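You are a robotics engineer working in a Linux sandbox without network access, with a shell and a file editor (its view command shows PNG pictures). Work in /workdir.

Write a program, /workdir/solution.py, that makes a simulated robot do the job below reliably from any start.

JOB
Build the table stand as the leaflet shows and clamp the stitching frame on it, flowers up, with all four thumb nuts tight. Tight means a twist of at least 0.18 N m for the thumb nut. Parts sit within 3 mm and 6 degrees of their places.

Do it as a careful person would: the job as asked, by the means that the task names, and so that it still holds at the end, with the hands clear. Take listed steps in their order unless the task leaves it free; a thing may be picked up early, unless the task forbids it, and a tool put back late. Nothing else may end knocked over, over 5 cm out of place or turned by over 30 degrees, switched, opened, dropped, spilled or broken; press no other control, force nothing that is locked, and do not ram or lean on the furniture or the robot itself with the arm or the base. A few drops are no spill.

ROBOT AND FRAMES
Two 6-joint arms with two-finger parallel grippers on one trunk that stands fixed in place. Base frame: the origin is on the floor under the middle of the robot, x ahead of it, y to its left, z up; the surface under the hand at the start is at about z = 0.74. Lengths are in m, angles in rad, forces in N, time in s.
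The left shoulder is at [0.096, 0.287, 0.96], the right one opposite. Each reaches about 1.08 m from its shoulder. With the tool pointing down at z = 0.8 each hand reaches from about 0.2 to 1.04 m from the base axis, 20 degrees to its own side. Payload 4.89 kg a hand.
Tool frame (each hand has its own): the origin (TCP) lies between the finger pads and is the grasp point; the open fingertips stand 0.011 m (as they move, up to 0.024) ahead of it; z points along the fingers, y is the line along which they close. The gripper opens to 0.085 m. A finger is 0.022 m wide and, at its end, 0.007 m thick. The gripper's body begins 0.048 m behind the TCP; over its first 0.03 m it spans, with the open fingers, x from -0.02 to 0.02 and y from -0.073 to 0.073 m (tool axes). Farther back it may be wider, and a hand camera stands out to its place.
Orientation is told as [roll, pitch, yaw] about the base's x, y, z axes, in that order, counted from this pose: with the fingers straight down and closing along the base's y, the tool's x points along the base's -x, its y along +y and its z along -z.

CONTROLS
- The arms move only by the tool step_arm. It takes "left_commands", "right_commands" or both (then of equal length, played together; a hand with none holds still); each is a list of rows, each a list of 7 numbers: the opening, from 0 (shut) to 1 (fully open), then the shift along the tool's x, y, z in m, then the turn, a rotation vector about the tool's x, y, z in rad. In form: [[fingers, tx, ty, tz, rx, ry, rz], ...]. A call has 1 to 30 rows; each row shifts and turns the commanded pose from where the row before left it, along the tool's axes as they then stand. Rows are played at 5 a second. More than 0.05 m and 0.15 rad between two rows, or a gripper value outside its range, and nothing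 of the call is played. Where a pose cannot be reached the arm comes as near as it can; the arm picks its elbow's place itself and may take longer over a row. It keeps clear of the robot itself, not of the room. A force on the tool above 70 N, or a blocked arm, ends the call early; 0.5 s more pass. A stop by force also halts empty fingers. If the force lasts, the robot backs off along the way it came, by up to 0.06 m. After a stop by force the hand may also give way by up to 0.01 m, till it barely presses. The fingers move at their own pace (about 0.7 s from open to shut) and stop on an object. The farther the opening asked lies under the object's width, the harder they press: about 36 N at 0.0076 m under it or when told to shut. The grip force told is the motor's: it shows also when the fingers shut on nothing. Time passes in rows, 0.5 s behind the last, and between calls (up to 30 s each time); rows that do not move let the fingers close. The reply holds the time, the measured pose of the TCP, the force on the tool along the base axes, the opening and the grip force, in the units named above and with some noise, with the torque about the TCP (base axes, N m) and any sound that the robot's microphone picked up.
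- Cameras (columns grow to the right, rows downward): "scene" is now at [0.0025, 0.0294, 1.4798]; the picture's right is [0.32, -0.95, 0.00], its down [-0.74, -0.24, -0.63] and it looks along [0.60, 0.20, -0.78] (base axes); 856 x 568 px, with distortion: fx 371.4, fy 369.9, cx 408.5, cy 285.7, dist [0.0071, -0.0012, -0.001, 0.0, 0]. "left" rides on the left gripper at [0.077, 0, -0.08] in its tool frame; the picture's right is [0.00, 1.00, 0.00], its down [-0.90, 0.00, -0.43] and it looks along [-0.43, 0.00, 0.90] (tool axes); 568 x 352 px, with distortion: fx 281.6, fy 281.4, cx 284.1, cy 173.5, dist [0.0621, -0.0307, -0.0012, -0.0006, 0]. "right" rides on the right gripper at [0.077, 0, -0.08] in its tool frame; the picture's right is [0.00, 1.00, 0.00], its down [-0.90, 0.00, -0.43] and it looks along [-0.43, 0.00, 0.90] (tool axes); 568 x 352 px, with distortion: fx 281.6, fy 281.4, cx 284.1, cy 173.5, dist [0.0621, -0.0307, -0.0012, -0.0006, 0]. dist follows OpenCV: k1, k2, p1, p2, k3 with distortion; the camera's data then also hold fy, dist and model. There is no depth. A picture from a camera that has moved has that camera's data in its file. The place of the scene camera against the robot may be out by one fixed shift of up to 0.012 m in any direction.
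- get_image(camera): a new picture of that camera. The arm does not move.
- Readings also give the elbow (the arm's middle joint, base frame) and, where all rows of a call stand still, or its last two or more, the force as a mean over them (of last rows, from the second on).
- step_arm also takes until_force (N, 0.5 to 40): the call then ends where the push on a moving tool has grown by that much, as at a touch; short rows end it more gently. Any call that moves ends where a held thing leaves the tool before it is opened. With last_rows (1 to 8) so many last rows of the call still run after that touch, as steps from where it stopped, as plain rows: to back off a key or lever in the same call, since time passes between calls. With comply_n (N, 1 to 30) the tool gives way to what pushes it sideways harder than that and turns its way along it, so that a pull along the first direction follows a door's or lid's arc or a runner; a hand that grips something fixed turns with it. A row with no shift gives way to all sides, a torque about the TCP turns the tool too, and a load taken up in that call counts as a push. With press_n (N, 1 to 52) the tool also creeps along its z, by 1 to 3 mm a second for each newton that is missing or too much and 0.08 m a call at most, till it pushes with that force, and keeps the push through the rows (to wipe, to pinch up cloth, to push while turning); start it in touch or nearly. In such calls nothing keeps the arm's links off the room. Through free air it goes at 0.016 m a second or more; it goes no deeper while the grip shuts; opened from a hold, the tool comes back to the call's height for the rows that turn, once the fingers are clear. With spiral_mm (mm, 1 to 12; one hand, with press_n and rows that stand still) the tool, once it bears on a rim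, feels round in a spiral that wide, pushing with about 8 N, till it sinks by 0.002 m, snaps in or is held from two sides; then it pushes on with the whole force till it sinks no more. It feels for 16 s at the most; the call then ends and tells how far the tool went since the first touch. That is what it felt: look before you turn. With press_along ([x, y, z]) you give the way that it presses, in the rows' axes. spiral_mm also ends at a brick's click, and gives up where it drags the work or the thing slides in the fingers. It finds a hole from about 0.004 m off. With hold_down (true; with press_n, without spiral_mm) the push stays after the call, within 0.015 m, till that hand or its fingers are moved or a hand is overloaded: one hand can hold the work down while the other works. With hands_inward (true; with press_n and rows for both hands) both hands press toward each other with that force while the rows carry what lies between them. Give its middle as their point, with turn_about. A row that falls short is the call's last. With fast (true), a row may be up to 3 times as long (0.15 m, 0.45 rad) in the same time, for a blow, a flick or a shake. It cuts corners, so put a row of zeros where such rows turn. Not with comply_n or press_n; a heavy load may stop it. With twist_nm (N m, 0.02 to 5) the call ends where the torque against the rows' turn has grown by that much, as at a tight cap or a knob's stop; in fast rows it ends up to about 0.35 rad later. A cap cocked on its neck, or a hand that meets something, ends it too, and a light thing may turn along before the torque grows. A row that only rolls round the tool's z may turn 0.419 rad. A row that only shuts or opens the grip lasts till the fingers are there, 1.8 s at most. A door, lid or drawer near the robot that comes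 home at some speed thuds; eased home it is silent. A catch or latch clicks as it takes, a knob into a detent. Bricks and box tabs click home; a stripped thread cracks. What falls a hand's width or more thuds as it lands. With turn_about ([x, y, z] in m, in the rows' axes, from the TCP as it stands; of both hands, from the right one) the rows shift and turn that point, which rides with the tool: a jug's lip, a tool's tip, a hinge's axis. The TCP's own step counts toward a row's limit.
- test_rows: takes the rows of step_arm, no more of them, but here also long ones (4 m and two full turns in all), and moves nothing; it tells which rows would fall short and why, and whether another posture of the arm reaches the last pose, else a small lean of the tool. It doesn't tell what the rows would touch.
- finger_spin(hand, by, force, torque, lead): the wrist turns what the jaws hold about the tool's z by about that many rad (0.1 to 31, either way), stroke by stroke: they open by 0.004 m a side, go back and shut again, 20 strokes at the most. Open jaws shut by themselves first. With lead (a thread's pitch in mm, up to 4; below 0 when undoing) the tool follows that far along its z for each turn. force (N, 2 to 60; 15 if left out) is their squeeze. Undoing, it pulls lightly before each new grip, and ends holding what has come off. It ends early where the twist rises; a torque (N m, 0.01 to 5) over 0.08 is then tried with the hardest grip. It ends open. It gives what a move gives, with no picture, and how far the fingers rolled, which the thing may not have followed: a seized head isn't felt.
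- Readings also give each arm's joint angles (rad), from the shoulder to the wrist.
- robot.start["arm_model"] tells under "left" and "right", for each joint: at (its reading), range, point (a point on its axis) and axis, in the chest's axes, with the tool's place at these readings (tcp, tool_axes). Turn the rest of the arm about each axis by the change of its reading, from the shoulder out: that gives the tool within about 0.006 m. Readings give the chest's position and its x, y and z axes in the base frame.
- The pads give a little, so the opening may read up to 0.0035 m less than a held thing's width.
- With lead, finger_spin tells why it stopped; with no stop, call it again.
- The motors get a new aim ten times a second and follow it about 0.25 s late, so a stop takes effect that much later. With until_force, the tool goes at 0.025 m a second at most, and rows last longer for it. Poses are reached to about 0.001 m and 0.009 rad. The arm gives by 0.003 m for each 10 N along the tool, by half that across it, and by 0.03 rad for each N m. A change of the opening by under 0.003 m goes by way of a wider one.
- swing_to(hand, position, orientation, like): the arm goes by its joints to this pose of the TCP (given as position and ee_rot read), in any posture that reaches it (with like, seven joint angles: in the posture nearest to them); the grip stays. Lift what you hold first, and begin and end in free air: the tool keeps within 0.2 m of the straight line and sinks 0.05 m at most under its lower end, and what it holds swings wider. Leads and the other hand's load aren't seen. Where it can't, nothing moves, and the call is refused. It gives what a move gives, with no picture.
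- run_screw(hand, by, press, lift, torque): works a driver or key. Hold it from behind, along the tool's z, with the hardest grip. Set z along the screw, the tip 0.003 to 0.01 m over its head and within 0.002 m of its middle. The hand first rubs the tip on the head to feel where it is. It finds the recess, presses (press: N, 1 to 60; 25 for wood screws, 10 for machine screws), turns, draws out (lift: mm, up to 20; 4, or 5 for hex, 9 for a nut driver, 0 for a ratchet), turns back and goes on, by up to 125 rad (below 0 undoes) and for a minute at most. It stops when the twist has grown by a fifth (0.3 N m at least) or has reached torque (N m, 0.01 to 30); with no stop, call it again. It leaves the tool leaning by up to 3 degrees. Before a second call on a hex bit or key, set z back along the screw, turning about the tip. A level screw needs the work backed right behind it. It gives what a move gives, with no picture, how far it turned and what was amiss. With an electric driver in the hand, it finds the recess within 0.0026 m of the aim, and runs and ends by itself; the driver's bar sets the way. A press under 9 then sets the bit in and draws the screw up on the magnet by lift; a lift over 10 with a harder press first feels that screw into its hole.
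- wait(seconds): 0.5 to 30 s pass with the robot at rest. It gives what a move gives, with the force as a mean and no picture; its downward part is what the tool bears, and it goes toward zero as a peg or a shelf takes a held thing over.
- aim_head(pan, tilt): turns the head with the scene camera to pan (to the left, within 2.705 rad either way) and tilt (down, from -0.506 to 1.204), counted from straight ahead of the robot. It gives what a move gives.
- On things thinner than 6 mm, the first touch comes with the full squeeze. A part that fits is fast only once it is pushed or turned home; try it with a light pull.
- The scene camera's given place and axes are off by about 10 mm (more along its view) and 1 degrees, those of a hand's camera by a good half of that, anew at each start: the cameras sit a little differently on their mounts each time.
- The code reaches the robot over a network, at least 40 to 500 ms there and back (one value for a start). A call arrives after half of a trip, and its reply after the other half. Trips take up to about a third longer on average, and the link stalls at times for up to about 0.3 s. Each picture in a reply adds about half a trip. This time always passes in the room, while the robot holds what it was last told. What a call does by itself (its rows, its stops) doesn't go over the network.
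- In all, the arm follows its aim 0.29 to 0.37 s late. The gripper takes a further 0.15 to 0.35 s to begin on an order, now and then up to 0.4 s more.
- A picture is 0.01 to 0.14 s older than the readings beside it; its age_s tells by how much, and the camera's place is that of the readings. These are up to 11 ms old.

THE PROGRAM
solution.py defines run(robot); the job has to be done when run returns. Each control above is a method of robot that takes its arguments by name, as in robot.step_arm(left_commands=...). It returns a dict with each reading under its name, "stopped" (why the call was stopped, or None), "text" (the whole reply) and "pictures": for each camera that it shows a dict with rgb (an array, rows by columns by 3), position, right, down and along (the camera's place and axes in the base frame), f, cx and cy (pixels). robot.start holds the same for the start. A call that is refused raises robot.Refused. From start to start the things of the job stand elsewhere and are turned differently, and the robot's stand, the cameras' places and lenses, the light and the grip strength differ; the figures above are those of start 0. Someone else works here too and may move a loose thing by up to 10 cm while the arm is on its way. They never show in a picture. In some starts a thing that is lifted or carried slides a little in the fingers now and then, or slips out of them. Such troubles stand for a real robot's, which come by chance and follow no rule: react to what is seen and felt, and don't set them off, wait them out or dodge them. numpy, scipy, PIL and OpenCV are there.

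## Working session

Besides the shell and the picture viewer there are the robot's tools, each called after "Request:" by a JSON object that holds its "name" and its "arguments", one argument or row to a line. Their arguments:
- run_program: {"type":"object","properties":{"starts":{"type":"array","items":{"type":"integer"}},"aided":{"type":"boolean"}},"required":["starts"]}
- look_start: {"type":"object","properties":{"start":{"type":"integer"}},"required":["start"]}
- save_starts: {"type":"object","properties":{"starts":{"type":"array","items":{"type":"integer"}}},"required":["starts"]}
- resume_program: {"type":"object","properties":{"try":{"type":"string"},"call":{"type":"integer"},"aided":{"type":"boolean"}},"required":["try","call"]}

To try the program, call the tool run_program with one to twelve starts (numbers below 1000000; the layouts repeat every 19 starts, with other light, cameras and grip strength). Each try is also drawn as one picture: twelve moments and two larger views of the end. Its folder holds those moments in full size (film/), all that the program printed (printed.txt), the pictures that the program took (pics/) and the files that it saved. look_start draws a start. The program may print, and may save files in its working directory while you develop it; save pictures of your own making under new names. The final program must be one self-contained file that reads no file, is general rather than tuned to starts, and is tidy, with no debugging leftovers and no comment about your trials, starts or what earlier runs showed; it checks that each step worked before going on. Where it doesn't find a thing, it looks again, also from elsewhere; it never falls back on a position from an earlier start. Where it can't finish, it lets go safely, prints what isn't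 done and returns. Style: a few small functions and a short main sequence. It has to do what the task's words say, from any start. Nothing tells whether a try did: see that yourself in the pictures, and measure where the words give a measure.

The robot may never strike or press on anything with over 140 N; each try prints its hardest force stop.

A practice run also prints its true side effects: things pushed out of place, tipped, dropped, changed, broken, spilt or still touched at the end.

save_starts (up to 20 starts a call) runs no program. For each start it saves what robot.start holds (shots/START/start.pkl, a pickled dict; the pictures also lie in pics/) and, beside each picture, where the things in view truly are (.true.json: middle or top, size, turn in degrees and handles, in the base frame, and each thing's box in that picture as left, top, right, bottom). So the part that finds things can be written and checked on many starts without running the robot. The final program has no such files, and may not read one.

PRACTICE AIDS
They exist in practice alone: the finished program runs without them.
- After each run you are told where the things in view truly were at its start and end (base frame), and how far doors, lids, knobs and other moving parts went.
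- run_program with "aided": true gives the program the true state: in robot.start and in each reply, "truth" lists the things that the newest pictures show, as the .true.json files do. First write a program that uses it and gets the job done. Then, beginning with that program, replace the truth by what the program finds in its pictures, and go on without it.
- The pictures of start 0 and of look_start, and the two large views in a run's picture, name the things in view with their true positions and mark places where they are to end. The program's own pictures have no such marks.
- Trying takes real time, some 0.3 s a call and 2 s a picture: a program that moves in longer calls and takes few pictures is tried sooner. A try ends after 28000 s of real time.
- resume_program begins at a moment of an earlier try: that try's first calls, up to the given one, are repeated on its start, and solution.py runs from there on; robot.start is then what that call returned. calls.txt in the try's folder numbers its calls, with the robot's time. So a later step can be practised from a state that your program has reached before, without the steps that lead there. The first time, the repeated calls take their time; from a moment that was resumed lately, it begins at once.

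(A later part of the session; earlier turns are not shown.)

```bash
cd /workdir
F='mount \[\|miss\|review\|travel\| pic \|====\|recall'; grep -v "$F" runs/026_start305/log.txt | cut -c1-200 | awk '/^frame /{p=1} p' | head -120
```

```text
frame [0.0, 0.0, 124.0, 0.0, 0.0, 0.0] True 0.11 left [496.0, 475.7, 739.8, 0.0, 0.0, -88.9] [-40.0, 67.0, 29.4, 180.0, 0.0, 180.0] 0.034 
  seen 0.91 [-0.0, -0.1, 0.0, 0.0, 0.0, 0.0]
  gripped 16.3 of 16.0 [-0.6  0.5  0. ] 570.1 31.8
  stand 0.67 240 [-0.44, -0.03, 0.0, 0.0, 0.0, 0.04]
  in hand 0.69 [0.0, -0.0, -0.0, -0.1, 0.0, 0.0] of 0.69 0.71 0.72
  seat 0.74 36 [0.27, -0.09, -0.0, 0.0, 0.0, 0.02]
    peck 0 [1.42, -0.04, 3.0, -0.12, -0.29, 0.29] F [ 0.3 -0.2  0.8] M [-0.08 -0.17 -0.02] 580.3
    peck 1 [1.22, 1.06, 3.4, -0.12, -0.06, 0.34] F [0.3 0.1 0.1] M [-0.07 -0.1  -0.01] 583.4
    lower [1.19, -0.08, 0.1, -0.12, -0.34, 0.29] [-0.6  0.6  4.2] [-0.06 -0.17 -0.01] 585.0 False
    borne True 0.10037366920601087
  placed frame 0.63 [-0.8, 0.9, 0.0, 0.0, 0.0, 0.3] of 0.63 0.81
toe clamp [115.0, 86.0, 128.0, 0.0, 0.0, 0.0] True 0.26 left [578.5, -105.0, 739.8, 0.0, 0.0, -127.5] [9.0, -0.0, 29.1, 180.0, 0.0, -90.0] 0.042 
  seen 0.89 [-0.4, 0.2, 0.0, 0.0, 0.0, -0.1]
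  gripped 23.9 of 24.0 [ 0.7 -0.1  0. ] 603.2 31.8
   TEXT step_arm ['heard: thud']
DROP toe clamp [675.4, 47.5, 986.1, -179.6, 0.3, 179.7]
SETBACK dev drop
  search toe clamp 15 2 [(0.73, [595.0, -31.0, 740.0, 0.0, 0.0, 168.0]), (0.48, [583.0, -205.0, 782.0, 180.0, 0.0, 9.0])]
toe clamp [115.0, 86.0, 128.0, 0.0, 0.0, 0.0] True 0.26 left [594.9, -31.2, 739.8, 0.0, 0.0, 168.4] [-9.0, 0.0, 29.1, 180.0, 0.0, 90.0] 0.042 
  seen 0.85 [-0.2, -0.9, 0.0, 0.0, 0.0, 0.1]
  gripped 24.0 of 24.0 [ 0.5 -0.6  0.1] 661.7 31.5
  stand 0.58 519 [-0.2, -0.64, 0.0, 0.0, 0.0, -0.16]
  in hand 0.79 [-0.6, -0.1, -0.0, 0.0, -0.0, 0.0] of 0.79 0.81 0.81
  seat 0.64 86 [-0.09, 0.03, -0.0, 0.0, 0.0, -0.0]
    peck 0 [-0.34, 0.14, 22.4, 0.3, -0.12, 0.07] F [-0.5 -0.3  0.3] M [-0.07  0.03  0.02] 677.8
    lower [0.12, 0.18, 3.3, 0.13, 0.05, -0.5] [-0.3  0.8  6.3] [-0.04  0.09 -0.03] 680.6 False
    lower [0.22, 0.08, 3.3, 0.13, 0.05, -0.38] [-0.5  0.6  7. ] [-0.04  0.15 -0.02] 681.9 False
    borne True 3.301205352510883
  placed toe clamp 0.55 [-0.3, -0.9, 0.0, 0.0, 0.0, -0.1] of 0.55 0.6
toe clamp [-115.0, 86.0, 128.0, 0.0, 0.0, 0.0] True 0.26 left [490.3, -120.3, 739.8, 0.0, 0.0, 114.5] [9.0, -0.0, 29.1, 180.0, 0.0, -90.0] 0.042 
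  seen 0.82 [0.3, -0.3, 0.0, 0.0, 0.0, -0.2]
  gripped 23.9 of 24.0 [ 0.1 -1.1 -0.6] 697.9 32.1
DROP toe clamp [681.6, 274.9, 984.4, -179.9, -0.2, 178.6]
SETBACK dev drop
  search toe clamp 15 2 [(0.41, [463.0, 212.0, 774.0, -178.0, 90.0, 0.0]), (0.39, [798.0, 215.0, 752.0, 175.0, 90.0, 0.0])]
  search toe clamp 15 2 [(0.58, [1055.0, -341.0, 760.0, -180.0, 0.0, -91.0]), (0.48, [407.0, 1.0, 782.0, 180.0, 0.0, 3.0])]
  search toe clamp 15 2 [(0.58, [1055.0, -341.0, 760.0, -180.0, 0.0, -91.0]), (0.48, [407.0, 1.0, 782.0, 180.0, 0.0, 3.0])]
  search toe clamp 195 1 [(0.44, [512.0, 123.0, 888.0, -178.0, 76.0, -178.0]), (0.41, [778.0, 109.0, 761.0, 9.0, 72.0, -0.0])]
TRUTH 230 {'name': 'toe clamp', 'centre': [0.664, 0.275, 0.895], 'size': [0.024, 0.046, 0.02], 'yaw': -86.0, 'tilt': 35, 'foot_top_z': [0.873, 0.916]}
toe clamp [-115.0, 86.0, 128.0, 0.0, 0.0, 0.0] True 0.26 left [460.4, -253.3, 739.8, 0.0, 0.0, 126.6] [9.0, -0.0, 29.1, 180.0, 0.0, -90.0] 0.042 
  seen 0.85 [1.2, -0.0, 0.0, 0.0, 0.0, -0.2]
  gripped 23.9 of 24.0 [-0.6  0.4  1. ] 830.5 31.5
  stand 0.62 239 [-1.15, 0.5, 0.0, 0.0, 0.0, -0.48]
  in hand 0.85 [-0.1, -0.1, 0.0, 0.0, 0.0, -0.1] of 0.85 0.85 0.85
  seat 0.31 16 [-0.03, 0.05, -0.0, 0.0, 0.0, -0.0]
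    peck 0 [0.39, -0.28, 28.1, 0.09, -0.63, -0.36] F [ 0.7  1.6 22.1] M [ 0.11 -0.08 -0.08] 842.8
    peck 1 [-0.81, 0.22, 27.5, -0.02, -0.52, -0.36] F [ 1.7 -1.1 19.1] M [0.01 0.16 0.01] 846.0
    peck 2 [-0.31, -0.98, 27.4, 0.1, -0.46, -0.36] F [-0.1  1.2 19.9] M [ 0.05  0.13 -0.02] 849.2
    peck 3 [0.59, 0.32, 27.5, 0.1, -0.35, -0.36] F [-1.7  0.6 16.5] M [0.03 0.09 0.04] 852.4
    peck 4 [-0.51, -0.48, 27.5, 0.16, -0.35, -0.24] F [ 2.   1.  16.4] M [0.05 0.   0.02] 855.5
    peck 5 [1.19, -0.28, 27.8, 0.1, -0.12, -0.36] F [-1.8 -0.5 14.6] M [0.02 0.06 0.03] 858.7
    spiral [0.49, -0.78, 26.6, -0.01, 0.06, 0.04] [ 1.2 -0.6  8.7] 878.4 ["left joints allow a turn about the tool's z of: [2.967, -2.967]", 'the left tool went since the first touch: [0.0001, -0.0001
  stand 0.72 238 [-0.01, -0.2, 0.0, 0.0, 0.0, 0.19]
  in hand 0.58 [0.4, -0.0, 10.9, 0.0, -12.6, -0.0] of 0.25 0.54 0.58
  seat 0.0 8 [-0.0, 0.0, -0.0, 0.0, 0.0, 0.0]
    peck 0 [-0.19, 0.54, 20.61, 0.09, -0.19, 0.37] F [-0.9 -0.3 -1. ] M [-0.02  0.   -0.02] 884.6
   stopped stopped in row 5 (left hand): the force on the tool changed by as much as was asked; the commanded p [-0.5 -0.5  1.5] [682.6, 277.4, 921.4, 179.9, -12.7, 179.3] 0.0239
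    lower [-0.84, 1.05, 15.31, 0.1, -0.07, 0.37] [-0.5 -0.5  1.5] [0.01 0.02 0.04] 886.2 True
   stopped stopped in row 5 (left hand): the force on the tool changed by as much as was asked; the commanded p [-0.6 -0.4 -0.3] [683.6, 276.7, 919.9, 179.9, -12.7, 179.3] 0.0239
    lower [0.16, 0.35, 13.81, 0.1, -0.07, 0.37] [-0.6 -0.4 -0.3] [-0.01  0.    0.  ] 887.9 True
    borne True 13.809825258736751
  stand 0.71 255 [0.31, 0.22, 0.0, 0.0, 0.0, -0.02]
  in hand 0.67 [0.8, 0.2, 4.4, -0.0, -9.3, 0.0] of 0.52 0.53 0.67
  seat 0.0 0 [-0.0, 0.0, -0.0, 0.0, 0.0, -0.0]
    peck 0 [-0.23, 0.02, 21.61, 0.17, 0.24, -0.2] F [0.1 0.  0. ] M [ 0.02 -0.04 -0.01] 894.3
   stopped stopped in row 7 (left hand): the force on the tool changed by as much as was asked; the commanded p [ 0.1 -0.5  1.5] [685.9, 275.9, 919.5, 179.7, -22.3, 178.8] 0.0239
    lower [-0.4, 0.3, 9.61, 0.27, 0.24, -0.24] [ 0.1 -0.5  1.5] [-0.02  0.01  0.01] 896.4 True
   stopped stopped in row 5 (left hand): the force on the tool changed by as much as was asked; the commanded p [-1.   1.2  0.4] [687.3, 275.5, 918.6, -179.8, -22.2, 178.6] 0.0239
    lower [1.0, -0.1, 8.71, -0.21, 0.13, -0.22] [-1.   1.2  0.4] [-0.01  0.05  0.  ] 898.1 True
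    borne True 8.706785632059066
   TEXT step_arm ['heard: thud']
  placed toe clamp 0.33 [0.8, 2.3, 0.0, 0.0, 0.0, -2.0] of 0.33 0.29
SETBACK the toe clamp does not sit in its place
  search toe clamp 15 2 [(0.78, [773.0, 435.0, 752.0, -167.0, 90.0, 0.0]), (0.45, [728.0, -19.0, 774.0, -90.0, -90.0, 0.0])]
TRUTH 231 {'name': 'toe clamp', 'centre': [0.656, 0.276, 0.892], 'size': [0.024, 0.046, 0.02], 'yaw': -91.0, 'tilt': 33, 'foot_top_z': [0.871, 0.913]}
toe clamp [-115.0, 86.0, 128.0, 0.0, 0.0, 0.0] True 1.08 left [405.4, 4.0, 739.8, 0.0, 0.0, 1.2] [11.1, -0.0, 27.0, 168.0, 0.0, -90.0] 0.033 
  seen 0.83 [0.0, 1.1, 0.0, 0.0, 0.0, 0.1]
  gripped 23.9 of 24.0 [0.6 0.3 0.3] 955.4 32.0
  stand 0.63 208 [-0.42, -0.34, 0.0, 0.0, 0.0, 0.06]
  in hand 0.78 [-0.4, 0.1, 0.0, -0.0, 0.0, 0.0] of 0.78 0.82 0.85
  seat 0.11 30 [0.03, -0.09, -0.0, 0.0, 0.0, 0.0]
    peck 0 [0.82, -0.04, 28.69, 0.0, -0.17, 0.09] F [ 1.9  0.9 13. ] M [0.1  0.13 0.04] 966.8
    peck 1 [-0.38, 0.36, 28.5, 0.0, -0.17, 0.03] F [ 0.9  0.9 13.7] M [0.03 0.21 0.  ] 970.0
    peck 2 [0.62, -0.84, 27.6, 0.0, -0.17, 0.03] F [ 1.8  0.5 12.3] M [0.08 0.15 0.  ] 973.2
    peck 3 [2.32, 0.86, 27.2, -0.11, -0.28, 0.12] F [ 2.4 -1.1 11.4] M [0.03 0.07 0.12] 976.3
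    peck 4 [-0.58, 0.46, 27.7, 0.0, -0.06, 0.03] F [ 0.5 -0.4 11.4] M [0.   0.15 0.  ] 979.5
    peck 5 [2.92, -0.24, 26.8, -0.0, -0.29, 0.03] F [ 3.8 -0.5 10. ] M [ 0.02  0.07 -0.01] 982.7
    spiral [-0.48, -2.64, 28.29, 0.28, -0.18, 2.61] [ 4.   1.2 11.2] 1002.4 ["left joints allow a turn about the tool's z of: [2.967, -2.967]", 'the left tool went since the first touch: [-0.0007, -0.
  stand 0.62 213 [0.95, -1.17, 0.0, 0.0, 0.0, 0.17]
  in hand 0.82 [-0.7, -0.0, -0.0, 0.0, 0.0, -0.0] of 0.82 0.83 0.82
  seat 0.26 30 [-0.06, 0.05, -0.0, 0.0, 0.0, 0.0]
    peck 0 [1.58, -0.61, 27.93, -0.39, 0.01, 0.13] F [ 1.6 -1.1 14. ] M [-0.06  0.16  0.02] 1008.7
    peck 1 [-0.12, -0.21, 27.43, -0.33, 0.12, 0.14] F [ 0.8  0.6 13.6] M [ 0.04  0.14 -0.03] 1011.9
    peck 2 [0.88, -1.01, 26.83, -0.28, 0.18, 0.15] F [ 0.8 -0.7 11.8] M [0.   0.2  0.04] 1015.0
    peck 3 [0.88, -0.11, 27.03, -0.28, 0.12, 0.15] F [ 0.2 -0.3 12.1] M [0.06 0.18 0.  ] 1018.2
    peck 4 [-0.02, -0.31, 27.13, -0.5, 0.01, 0.1] F [ 2.  -1.2 13.6] M [-0.11  0.14  0.  ] 1021.4
    peck 5 [2.88, -0.81, 26.43, -0.28, 0.06, 0.09] F [ 1.7 -1.  11.1] M [0.06 0.15 0.02] 1024.6
    spiral [4.88, -2.01, 26.43, 0.11, -0.17, 1.61] [1.9 2.4 8.3] 1044.3 ["left joints allow a turn about the tool's z of: [2.967, -2.967]", 'the left tool went since the first touch: [0.0033, -0.0017,
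  stand 0.6 212 [-0.37, -0.4, 0.0, 0.0, 0.0, 0.2]
  in hand 0.83 [-0.8, -0.1, -2.1, -0.0, 5.9, -0.0] of 0.47 0.5 0.83
  seat 0.38 30 [-0.08, 0.04, -0.0, 0.0, 0.0, -0.0]
    peck 0 [0.98, -0.35, 27.45, -0.39, 0.25, -0.08] F [ 2.1  0.6 14.4] M [0.   0.05 0.02] 1050.6
    peck 1 [1.08, -0.45, 27.35, -0.39, 0.25, -0.08] F [ 1.7 -0.4 12.3] M [ 0.08  0.12 -0.08] 1053.7
    peck 2 [1.18, -0.75, 27.15, -0.39, 0.25, -0.08] F [ 1.4  0.8 12.8] M [ 0.04  0.14 -0.05] 1056.9
    peck 3 [2.68, 0.15, 27.15, -0.29, -0.32, 0.42] F [ 2.8 -0.4 11.7] M [ 0.05  0.07 -0.01] 1060.1
    peck 4 [-0.42, -0.35, 27.75, -0.29, -0.38, 0.42] F [ 2.9  0.6 11.3] M [-0.02  0.11 -0.04] 1063.2
    peck 5 [2.78, -0.05, 27.45, -0.12, -0.55, 0.35] F [ 2.  -0.7 10.3] M [-0.06  0.07  0.01] 1066.4
    spiral [-2.52, -1.05, 28.05, -0.4, -0.55, 1.53] [ 1.1 -2.5  7.9] 1086.3 ["left joints allow a turn about the tool's z of: [2.967, -2.967]", 'the left tool went since the first touch: [-0.0036, -0.
  stand 0.59 194 [0.2, -0.05, 0.0, 0.0, 0.0, 0.09]
  in hand 0.85 [-1.3, -0.0, -2.4, 0.0, 6.5, -0.0] of 0.35 0.36 0.85
  seat 0.37 30 [-0.13, 0.04, -0.0, 0.0, 0.0, -0.0]
    peck 0 [0.56, -0.08, 22.16, 0.15, 0.39, 0.32] F [-0.4  0.1  2. ] M [ 0.    0.08 -0.01] 1092.5
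   stopped stopped in row 4 (left hand): the force on the tool changed by as much as was asked; the commanded p [ 1.   0.1 -0.4] [673.4, 276.6, 911.7, 179.8, 24.2, 179.7] 0.0239
    lower [0.55, -0.14, 20.86, 0.15, 0.28, 0.32] [ 1.   0.1 -0.4] [-0.01 -0.03 -0.01] 1093.9 True
   stopped stopped in row 6 (left hand): the force on the tool changed by as much as was asked; the commanded p [0.3 0.7 0.5] [673.6, 276.6, 908.6, 179.8, 24.2, 179.2] 0.0239
    lower [0.75, -0.14, 17.76, 0.2, 0.28, -0.17] [0.3 0.7 0.5] [-0.01  0.04  0.01] 1095.7 True
    borne True 17.75555255566119
SETBACK the toe clamp does not go in
TRUTH 187 {'name': 'toe clamp', 'centre': [0.68, 0.213, 0.962], 'size': [0.024, 0.046, 0.02], 'yaw': 6.0, 'tilt': 39, 'foot_top_z': [0.939, 0.984]}
TRUTH 226 {'name': 'toe clamp', 'centre': [0.635, 0.27, 0.888], 'size': [0.024, 0.046, 0.02], 'yaw': -85.0, 'tilt': 0, 'foot_top_z': [0.878, 0.898]}
```

View /workdir/runs/026_start305/film.png

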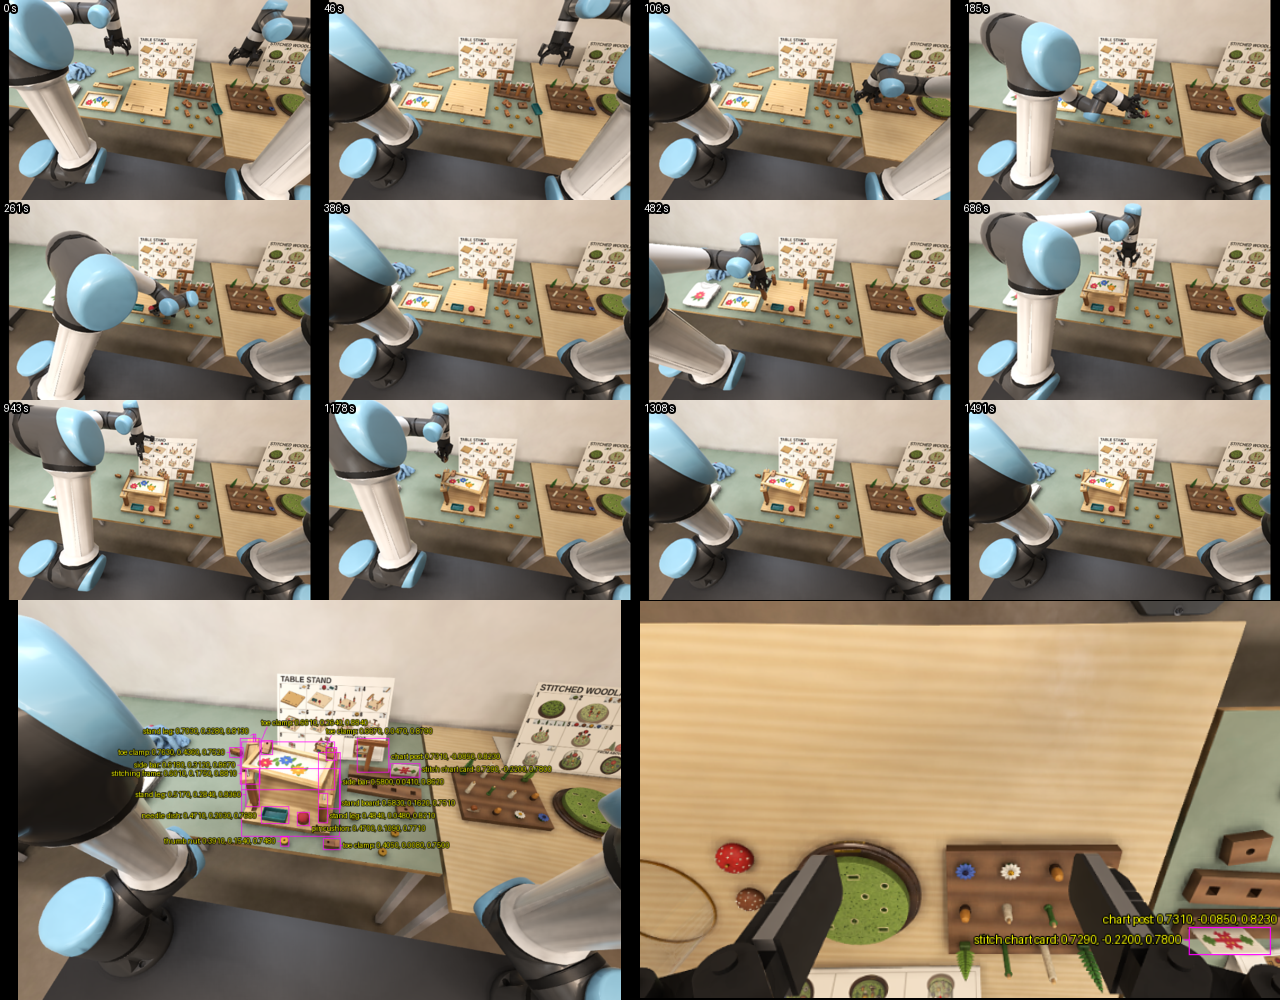

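```bash
cd /workdir && ls && wc -l src/*.py && cat src/g_job.py
```

```text
C0.pkl
__pycache__
a.py
base.py
build.py
c1.py
c2.py
cal.pkl
dev.py
e.py
e1.py
e10.py
e11.py
e2.py
e3.py
e4.py
e5.py
e6.py
e7.py
e8.py
e9.py
ed.py
exp1.py
exp2.py
fit0.py
l2.sh
lg.sh
m1.py
m2.py
m3.py
mods0.py
ov.py
pics
rd.py
runs
sh.py
shots
sol_013.py
sol_next.py
solution.py
src
src_012
src_013
src_018
src_023
src_024
st
st1.py
start0
t0.py
t1.py
t10.py
t11.py
t12.py
t13.py
t14.py
t15.py
t16.py
t17.py
t18.py
t19.py
t2.py
t20.py
t21.py
t22.py
t23.py
t24.py
t25.py
t26.py
t27.py
t28.py
t29.py
t3.py
t30.py
t31.py
t32.py
t33.py
t34.py
t4.py
t5.py
t6.py
t7.py
t7b.py
t8.py
t9.py
tab.py
tune.py
u.py
v
vis0.py
   74 src/a_geometry.py
   72 src/a_log.py
  196 src/b_shapes.py
  314 src/c_vision.py
  181 src/d_arm.py
  183 src/e_plan.py
  231 src/f_bench.py
  477 src/g_job.py
 1728 total


# ---------------------------------------------------------------- measuring from close by

def measure(bench, part, view):
    """Correct a lying part's pose; True if it was about right. A card is seen edge on, which tells nothing along it."""
    spin = 0.2 * (part.kind not in ROUND or lean_of(part.T) > 0.2)
    score, T = bench.sight(part, [view], (0.004, 0.004, 0, 0, 0, spin))
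    log('  seen', round(score, 2), pp(inv(part.T) @ T))
    dev_fit(part, T, bench.known(part))  # dev
    if score < 0.35:
        bench.lose(part)
        raise Setback(f'the {part.kind} is not where it was')
    before = part.T
    part.move_to(T @ pose((inv(T) @ before)[:3, 3] * (part.kind == 'card', 0, 0)))
    return sits(part, before)


def measure_in_hand(arm, view, jolted=False):
    """Correct where the held part sits in the fingers; False if it is not seen there. It is taken to have slid,
    or to have turned as well, only where that fits clearly better. A tall part hangs plumb unless it was jolted,
    and its slide is felt; a leg that is held by its stud may have turned round that."""
    held, fits = arm.carried(view.tool), []
    roll, yaw = 0.04 if held.kind == 'frame' else 0.002, 0.1 if arm.width < 0.6 * arm.gripped else 0.003
    for slide, pitch in [(0, 0), (0, 0.05)][:1 + jolted] if held.kind in TALL else [(0, 0), (0.003, 0), (0.003, 0.05)]:
        changes = itertools.product((0, 1.5 * slide, 3 * slide), (0, -3 * pitch, 3 * pitch))
        starts = [shifted(view.tool, -UP * down) @ pose(turn=(0, turn, 0)) @ arm.load.T for down, turn in set(changes)]
        fits.append(best_fit(held, starts, [view], (0.002, 0.0002, slide, roll, pitch, yaw), (), view.tool))
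    trust, sideways = 1.02 if jolted else 1.09, [norm((T @ inv(arm.load.T) - view.tool)[:2, 3]) for _, T in fits]
    score, T = fits[np.argmax([score / trust ** k / (1 + (sideways[k] / 0.005) ** 4) for k, (score, _) in enumerate(fits)])]
    log('  in hand', round(score, 2), pp(inv(view.tool) @ T @ inv(arm.load.T)), 'of', *[round(s, 2) for s, _ in fits])
    dev_fit(held, T, [])  # dev
    if score > 0.35 and held.kind != 'card':
        arm.load.move_to(inv(view.tool) @ T)
        if held.kind in TIPS:
            measure_tip(arm, view)
    return score > 0.35


def measure_tip(arm, view):
    """Correct the held part's swing in the fingers by its lower end alone, if that shows."""
    tip, lever = Thing(arm.load.kind, view.tool @ arm.load.T, TIPS[arm.load.kind]), norm(arm.load.T[:3, 3])
    starts = [view.tool @ pose(turn=(0, swing / lever, 0)) @ arm.load.T for swing in np.linspace(-0.005, 0.005, 9)]
    score, T = best_fit(tip, starts, [view], (0, 0, 0, 0.0003 / lever, 0.002 / lever, 0), (), view.tool, (2, 2, 2))
    log('  tip', round(score, 2), len(view.shown(tip, ())), (inv(view.tool) @ T - arm.load.T)[:3, 3] * 1000)
    dev_fit(tip, T, [])  # dev
    if score > 0.5:
        arm.load.move_to(inv(view.tool) @ T)


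def measure_stand(bench, view, hiding=()):
    """Correct the stand's pose; False if it is not where it was."""
    others = [*bench.known(bench.board), *hiding]
    stand = fit(bench.whole(bench.board), [view], (0.001, 0.001, 0, 0, 0, 0.005), others, (6, 4, 3, 2, 2))
    score = likeness(stand, [view], others)
    log('  stand', round(score, 2), len(view.shown(stand, others)), pp(inv(bench.board.T) @ stand.T, 2))
    if score > 0.33:
        bench.shift(bench.board, stand.T)
    else:
        bench.lose(bench.board)
    return score > 0.33


def measure_seat(bench, view, held, seat):
    """The seat's pose in the room, by the edges of just those parts that take the held one."""
    kind, goal = PARTS[held.kind].base, Thing(held.kind, bench.board.T @ seat)
    bases = [thing for thing in bench.known() if thing.kind == kind and thing.is_near(goal, 0.005)]
    base = Thing(kind, bench.board.T, joined([(thing.shape, inv(bench.board.T) @ thing.T) for thing in bases], 0.003))
    others = [thing for thing in bench.known() if thing not in bases] + [held]
    fit(base, [view], (0.0003, 0.0003, 0, 0, 0, 0.02 if kind == 'chart post' else 0.001), others, (3, 2, 2))
    log('  seat', round(likeness(base, [view], others), 2), len(view.shown(base, others)), pp(inv(goal.T) @ base.T @ seat, 2))
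    return base.T @ seat


def is_seen_sitting(bench, part, views):
    """Whether the pictures show the part at the pose that it is believed to have."""
    spin = 0.1 * (part.kind not in ROUND)
    fits = [bench.sight(part, views, spread) for spread in ((0.002, 0.002, 0, 0, 0, spin), (0.002, 0.002, 0.003, 0.05, 0.05, spin))]
    score, T = fits[int(fits[1][0] > 1.3 * fits[0][0])]
    log('  placed', part.kind, round(score, 2), pp(inv(part.T) @ T), 'of', *[round(s, 2) for s, _ in fits])
    dev_fit(part, T, bench.known(part))  # dev
    return score > 0.4 and sits(Thing(part.kind, T), part.T)


# ---------------------------------------------------------------- feeling a part into its seat

TIGHT, TWIST = 0.19, 0.27


def feel_slide(arm, T, depth):
    """Touch the rim beside the opening with the load; gives how far that has slid down in the fingers."""
    rim = shifted(T, UP * depth + 0.004 * T[:3, 1])
    arm.move(shifted(rim, UP * 0.06))
    force = arm.force
    arm.play([shifted(rim, UP * z / 1000) for z in (*range(56, 12, -4), *range(12, -11, -2), -10, -10)], until_force=3)
    slide = arm.tool[2, 3] - 0.0003 * (arm.force - force)[2] - rim[2, 3] if arm.stopped else 0
    log('    slide', round(slide * 1000, 1), arm.force - force, bool(arm.stopped), arm.time)
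    arm.play([shifted(arm.aim, UP * 0.004)])
    return slide


def peck(arm, T, depth, tries):
    """Dip the load into its opening, where that was seen and round about; gives the tool's end pose once it goes in."""
    across, along = 0.0005 * T[:3, 1], (0.0005 + 0.005 * norm(arm.load.T[:3, 3])) * np.cross(T[:3, 1], UP)
    force, steps = (3, [*range(-2, 6), 5.5, 5.5]) if arm.load.kind == 'card' else (25, [-1, 1, 3.3, 5.5, 5.5])
    for k in range(tries):
        here = shifted(T, np.sqrt(k) * (along * np.cos(2.4 * k) + across * np.sin(2.4 * k)))
        arm.move(shifted(here, UP * (depth + 0.003)), step=0.02)
        here = shifted(here, (here - arm.tool)[:3, :3] @ arm.load.T[:3, 3] * (1, 1, 0))
        dip, torque = [shifted(here, UP * (depth - z / 1000)) for z in steps], arm.torque
        arm.play(dip, until_force=force)
        sunk, cocked = T[2, 3] + depth - arm.tool[2, 3], arm.load.kind in WIDE and norm(arm.torque - torque) > 0.13
        log('    peck', k, pp(pose(-T[:3, 3]) @ arm.tool @ inv(T) @ pose(T[:3, 3]), 2), 'F', arm.force, 'M', arm.torque - torque, arm.time)
        if sunk > 0.0033 and not cocked:
            return here
        T = shifted(T, UP * max(0, -sunk - 0.001))
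    arm.play([shifted(arm.aim, UP * (arm.tool - arm.aim)[2, 3])])


def spiral(arm, T, depth):
    """Feel round on the rim for the opening; gives the tool's end pose if the load sinks in."""
    arm.move(shifted(T, UP * (max(depth, arm.tool[2, 3] - T[2, 3]) + 0.0015)), step=0.01)
    arm.play([arm.aim] * 2, press_n=9, spiral_mm=4, press_along=(-arm.aim[2, :3]).tolist())
    arm.take_up()
    log('    spiral', pp(pose(-T[:3, 3]) @ arm.tool @ inv(T) @ pose(T[:3, 3]), 2), arm.force, arm.time, tail(arm.reply))
    if arm.tool[2, 3] < T[2, 3] + depth - 0.003:
        return shifted(arm.aim, UP * (T - arm.aim)[2, 3])


def lower(arm, T, depth):
    """Lower the load till it sits with the tool at T; False if it sticks much higher up, or if nothing bears it."""
    end, deeper = shifted(T, -0.002 * UP), shifted(T, -0.009 * UP)
    for force in (8, 18):
        arm.play(arm.between(arm.aim, end, 0.003) + [end] * 2, until_force=force)
        log('    lower', pp(pose(-T[:3, 3]) @ arm.tool @ inv(T) @ pose(T[:3, 3]), 2), arm.force, arm.torque, arm.time, bool(arm.stopped))
        if arm.tool[2, 3] < T[2, 3] + 0.002:
            break
    borne = arm.stopped or arm.force[2] > 2.5 or not arm.play(arm.between(arm.aim, deeper, 0.0015) + [deeper] * 2, until_force=3)
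    log('    borne', bool(borne), (arm.tool - T)[2, 3] * 1000)
    return bool(borne) and arm.tool[2, 3] < T[2, 3] + 0.4 * depth


def find_opening(arm, T, depth):
    """The tool's end pose once the load has entered its seat, or None. A wide load would only cock in a spiral."""
    if arm.load.kind in WIDE:
        return peck(arm, T, depth, 9)
    end = peck(arm, T, depth, 6)
    return spiral(arm, T, depth) if end is None else end


def insert(arm, T, depth):
    """Bring the load into a seat of this depth, with the tool to end at about T; False if it does not go in."""
    end = find_opening(arm, T, depth)
    return end is not None and lower(arm, end, depth)


def rock_in(arm, T, depth):
    """Dip one corner of the card into the slot, slide it to the slot's end, and only then lower the other corner."""
    corners = [T @ arm.load.T @ mm(x=45 * side, yaw=90 - 90 * side) for side in BOTH]
    _, tilted, along = best((arm.spare(S := corner @ pose(turn=(0, 0.17, 0)) @ inv(corner) @ T), S, corner[:3, 0]) for corner in corners)
    end = find_opening(arm, shifted(tilted, -0.004 * along), depth)
    if end is None:
        return False
    aside = np.cross(UP, along) * (np.cross(UP, along) @ (end - tilted)[:3, 3])
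    way = [shifted(S, aside + 0.002 * along + UP * (depth - 0.0055)) for S in (tilted, T)]
    arm.play(arm.between(arm.aim, way[0], 0.002) + arm.between(*way, 0.002), until_force=8)
    log('    rocked', arm.force, arm.torque)
    return lower(arm, shifted(T, aside), depth)


def spin(arm):
    """Run a loose nut two and a half turns down; False if it stops before that."""
    arm.call('finger_spin', hand=arm.side, by=15.5, force=15, torque=TWIST, lead=1)
    arm.take_up()
    arm.opening = float(arm.width)
    log('    spin', pp(arm.tool), arm.force, arm.width, arm.time, tail(arm.reply))
    if 'nothing' in (arm.stopped or ''):
        raise Setback('the thumb nut has left the fingers')
    return not arm.stopped


def start_thread(arm, T, depth):
    """Set the nut on the stud and run it down to just over the clamp; False if no stud is felt."""
    arm.move(shifted(T, UP * (depth + 0.003)), step=0.01)
    force = arm.force
    arm.play([shifted(T, UP * (depth - z / 1000)) for z in (0, 2, 3.5, 3.5, 3.5)])
    log('    on stud', (arm.tool - T)[:3, 3] * 1000, arm.force - force)
    if (arm.tool - arm.aim)[2, 3] + 0.0003 * (arm.force - force)[2] < 0.0014:
        return False
    arm.play([shifted(T, UP * (depth - 0.002))] * 2)
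    if spin(arm):
        arm.move(shifted(T, UP * 0.003))
        spin(arm)
    return True


# ---------------------------------------------------------------- picking and putting

def reach_for(bench, part, move):
    """Look at the part from close by and bring the open fingers round it; gives the tool's pose there."""
    arm = bench.use(move.arm)
    arm.opening = move.opening
    bench.go(backed(part.T @ move.hold, 0.075))
    if part.on is bench.board:
        if not measure_stand(bench, arm.look()):
            raise Setback('the stand is not where it was')
    elif not measure(bench, part, arm.look()):
        arm.move(backed(part.T @ move.hold, 0.075))
        measure(bench, part, arm.look())
    T = part.T @ move.hold
    arm.move(backed(T, 0.05), T, until_force=8)
    return T


def grip(part, move):
    move.arm.grip(0)
    log('  gripped', round(float(move.arm.width) * 1000, 1), 'of', move.width * 1000, move.arm.force, move.arm.time, move.arm.reply.get(move.arm.side + '_finger_force'))
    if not max(move.width - 0.004, 0.0007) < move.arm.width < move.width + 0.003:
        raise Setback(f'the {part.kind} is not in the grip')


def lift(bench):
    """Raise the load a little, and take it out from under anything that stands over it."""
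    arm, things = bench.arm, bench.known()
    arm.move(shifted(arm.aim, UP * 0.03), step=0.011)
    for by, heading in itertools.product((0, 0.03, 0.06), np.arange(8) * np.pi / 4):
        aside = shifted(arm.aim, by * level(heading))
        way = np.array(arm.between(arm.aim, aside, 0.01) + arm.between(aside, shifted(aside, UP * 0.1), 0.01))
        if arm.keeps_off(way, things, 0.001):
            log('   lift aside', by, heading) if by else 0  # dev
            return by and arm.move(aside, step=0.02)


def pick(bench, part, move):
    """Grip the part and lift it off."""
    arm, T = move.arm, reach_for(bench, part, move)
    miss = pose((inv(T) @ arm.tool)[:3, 3] * (1, 0, 1), turn_of(inv(T) @ arm.tool) * (0, 1, 0))
    bench.lose(part)
    grip(part, move)
    bench.found(part, part.T)
    bench.held, arm.load, arm.gripped = part, Thing(part.kind, inv(move.hold @ miss)), float(arm.width)
    lift(bench)


def draw_back(arm, opening):
    arm.grip(opening)
    arm.move(backed(arm.aim, 0.025), backed(arm.aim, 0.085), step=0.03)


def let_go(bench, T, on=None):
    """Leave the held part at this pose and draw back."""
    arm, part = bench.arm, bench.held
    part.move_to(T)
    arm.load, bench.held, part.on = None, None, on
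    draw_back(arm, max(arm.gripped + 0.008, float(arm.width)))


def line_up(bench, seat, depth, jolted):
    """Hold the part over its seat and measure both, anew if the stand has moved or the part has slid;
    gives the tool's end pose."""
    arm = bench.arm
    for attempt in range(4):
        before = arm.load.T
        bench.go(shifted(bench.board.T @ seat @ inv(before), UP * (depth + 0.06)))
        view = arm.look()
        if not measure_stand(bench, view, [arm.carried(view.tool)]):
            bench.look_again()
            continue
        if not measure_in_hand(arm, view, jolted) and (attempt or arm.load.kind not in TALL):
            raise Setback(f'the {arm.load.kind} is not seen in the hand')
        T = dev_offset(measure_seat(bench, view, arm.carried(view.tool), seat)) @ inv(arm.load.T)
        slide = feel_slide(arm, T, depth) if arm.load.kind in TALL else 0
        if abs(slide) < 0.003:
            return shifted(T, UP * slide)
        arm.load.move_to(inv(T) @ shifted(T @ before, -slide * UP))
    raise Setback(f'the {arm.load.kind} cannot be lined up')


def put(bench, seat):
    """Fit the held part into its seat on the stand, and see that it sits there."""
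    arm, part = bench.arm, bench.held
    depth, feel = PARTS[part.kind].depth / 1000, {'thumb nut': start_thread, 'card': rock_in}.get(part.kind, insert)
    if not any(feel(arm, line_up(bench, seat, depth, attempt > 0), depth) for attempt in range(4)):
        raise Setback(f'the {part.kind} does not go in')
    let_go(bench, shifted(bench.board.T @ seat, UP * 0.002 * (part.kind == 'thumb nut')), bench.board)
    if not is_seen_sitting(bench, part, bench.circle(arm, part.middle) if part.kind == 'card' else [arm.look()]):
        bench.lose(part)
        raise Setback(f'the {part.kind} does not sit in its place')


def set_down(bench, goal):
    """Put the held part on the table, or back into its rack. One that touches down early has slid in the fingers."""
    arm = bench.arm
    for attempt in range(3):
        bench.go(shifted(goal @ inv(arm.load.T), UP * 0.08))
        measure_in_hand(arm, arm.look(), attempt > 0)
        T = goal @ inv(arm.load.T)
        if not arm.play(arm.between(arm.aim, shifted(T, UP * 0.02), 0.005), until_force=5):
            arm.load.move_to(inv(shifted(T, UP * (arm.tool - T)[2, 3])) @ goal)
        elif insert(arm, T, 0.012):
            break
    let_go(bench, goal)


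def free_hand(arm):
    """Lift what the hand holds, or else open it and draw it back."""
    if arm.load:
        arm.move(shifted(arm.aim, UP * 0.045), step=0.01)
    else:
        draw_back(arm, min(max(arm.opening, float(arm.width) + 0.008), 0.085))


def recover(bench):
    """After a setback: free the hand, look at the place again, and put back what is still held."""
    arm = bench.arm
    arm.settle()
    arm.troubles.append(arm.tool)
    if bench.held and not arm.holds_on():
        bench.lose(bench.held)
        arm.load = bench.held = None
    with contextlib.suppress(Setback):
        free_hand(arm)
    bench.look_again()
    dev_truth(bench); dev_save(bench, '')  # dev
    if bench.held:
        set_down(bench, bench.held.T)


# ---------------------------------------------------------------- the job

def nudge(bench, part):
    """Push a part that cannot be gripped as it lies to where it has more room."""
    if push := Planner(bench.arms, bench.known(part)).push(part, bench.spots):
        arm, T, way = push
        log('nudge', arm.side, pp(part.T), pp(T), way * 1000)
        bench.use(arm).opening = 0
        bench.go(backed(T, 0.05))
        arm.move(T, until_force=4)
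        arm.play(arm.between(T, shifted(T, way), 0.004), until_force=4)
    bench.lose(part)


def choose(bench, kind, place):
    """The part of this kind that is easiest to move, its move, and whether that ends at the place or on the table.
    One that lies in the way at the place comes first. If none can be gripped, one is nudged."""
    goals = alike(kind, bench.board.T @ place)
    parts = [thing for thing in bench.known() if thing.kind == kind and thing.on is not bench.board]
    parts = [part for part in parts if part.is_near(Thing(kind, goals[0]), 0.02)] or parts
    planners = {part: Planner(bench.arms, bench.known(part)) for part in parts}
    moves = [(-move.cost, part, move) for part in parts if (move := planners[part].move(kind, part.T, goals))]
    if kind in DEV.get('nudge', []): DEV['nudge'].remove(kind); nudge(bench, parts[0]); raise Setback('dev nudge')  # dev
    if moves:
        return *best(moves)[1:], True
    for cramped, part in itertools.product((False, True), parts):
        if move := planners[part].relay(part, goals, bench.spots, bench.board.T[2, 3], cramped):
            return part, move, False
    for part in parts[:1]:
        nudge(bench, part)
    raise Setback(f'no {kind} can be taken')


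def mount(bench, kind, place):
    """Take a part of this kind to this place of the stand, by way of the table if it needs another grip."""
    for _ in range(5):
        if part := bench.mounted(kind, place):
            return part
        part, move, direct = choose(bench, kind, place)
        seat = inv(bench.board.T) @ move.goal
        log(kind, pp(place, 0), direct, round(move.cost, 2), move.arm.side, pp(part.T), pp(inv(move.hold)), round(move.opening, 3), '' if direct else pp(move.goal))
        pick(bench, part, move)
        dev_drop(bench, seat); dev_fake(bench)  # dev
        if direct:
            put(bench, seat)
            continue
        set_down(bench, move.goal)
        if not is_seen_sitting(bench, part, [move.arm.look()]):
            bench.lose(part)
            bench.look_again()
    raise Setback(f'no grip takes the {kind} to its place')


def visit(bench, part):
    """Bring the open fingers round a part that is on the stand; gives the move and the tool's pose."""
    move = Planner(bench.arms, bench.known(part)).move(part.kind, part.T, part.T[None])
    if not move:
        raise Setback(f'the {part.kind} on the stand cannot be reached')
    log('visit', part.kind, round(move.cost, 2), move.arm.side)
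    return move, reach_for(bench, part, move)


def square_up(bench, clamp):
    """Straighten a loose clamp on its stud by gripping it once."""
    move, _ = visit(bench, clamp)
    grip(clamp, move)
    draw_back(move.arm, move.width + 0.008)


def twist(nut, move, T, torque):
    """Turn the nut by up to half a turn with the hardest grip; True if it resists with this torque."""
    arm = move.arm
    arm.move(T @ pose(turn=UP * (arm.posture(T)[1] - 1.5)))
    grip(nut, move)
    before = arm.tool  # dev
    arm.play([arm.aim @ pose(turn=UP * angle) for angle in np.linspace(0.1, 3, 30)], twist_nm=torque)
    resists = 'torque grew' in (arm.stopped or '')
    log('TW', torque, resists, 'by %.2f' % turn_of(inv(before) @ arm.tool)[2], arm.force, arm.torque[2])
    arm.grip(move.width + 0.01)
    return resists


def tighten(bench, nut, place):
    """Turn a nut that is on its stud down till it is tight, then a little more if the grip is strong enough."""
    nut.move_to(bench.board.T @ place @ mm(z=1))
    move, T = visit(bench, nut)
    bench.lose(nut)
    if not any(twist(nut, move, T, TIGHT) for _ in range(8)):
        raise Setback('the nut does not get tight')
    twist(nut, move, T, TWIST)
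    dev_twist(move.arm, T)  # dev
    bench.found(nut, bench.board.T @ place)
    nut.on = bench.board
    draw_back(move.arm, move.arm.opening)


def fasten(bench, kind, place):
    """Run a nut down this stud, straighten the clamp under it, and make it tight."""
    nut = mount(bench, kind, place)
    square_up(bench, min((t for t in bench.known() if t.kind == 'toe clamp'), key=lambda t: norm(t.middle - nut.middle)))
    tighten(bench, nut, place)


def build(bench, left):
    """Work through the steps, and strike each off once it is done."""
    if not dev_restore(bench):  # dev
        bench.get_to_know()
    for kind, places in STEPS:
        step, bench.begun[kind] = fasten if kind == 'thumb nut' else mount, places
        for place in sorted(places, key=lambda T: -norm((bench.board.T @ T)[:3, 3] - bench.arms[0].foot)):
            if RESUME and bench.mounted(kind, place): left.remove(kind); continue  # dev
            dev_save(bench, kind)  # dev
            if kind in (STOP_AT, DEV.get('stop')): raise Setback('stop')  # dev
            keep_trying(lambda: step(bench, kind, place), lambda: recover(bench), 6)
            left.remove(kind)
    dev_save(bench, kind)  # dev
    dev_end(bench)  # dev


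def inspect(bench):
    """The parts that pictures from all sides do not show in their places."""
    views = bench.circle(bench.arms[0], bench.board.middle + 0.07 * UP)
    bench.shift(bench.board, bench.sight(bench.board, views)[1])
    parts = [(part, bench.shows(part, views)) for part in bench.known() if part.on is bench.board]
    return [part.kind for part, near in parts if near and not any(is_seen_sitting(bench, part, [view]) for view in near)]


def withdraw(bench):
    """Put back what is held, and take both hands clear."""
    with contextlib.suppress(Setback):
        bench.arm.settle()
        free_hand(bench.arm)
        if bench.held:
            set_down(bench, bench.held.T)
    with contextlib.suppress(Setback):
        bench.use(None)


def run(robot):
    robot = dev_start(robot)  # dev
    bench = Bench(robot)
    left = [kind for kind, places in STEPS for _ in places]
    try:
        build(bench, left)
        left = inspect(bench)
    except Setback as setback:
        print('stopped:', setback)
    withdraw(bench)
    print('not done: ' + ', '.join(left) if left else 'the stand is built and the frame is clamped')
```

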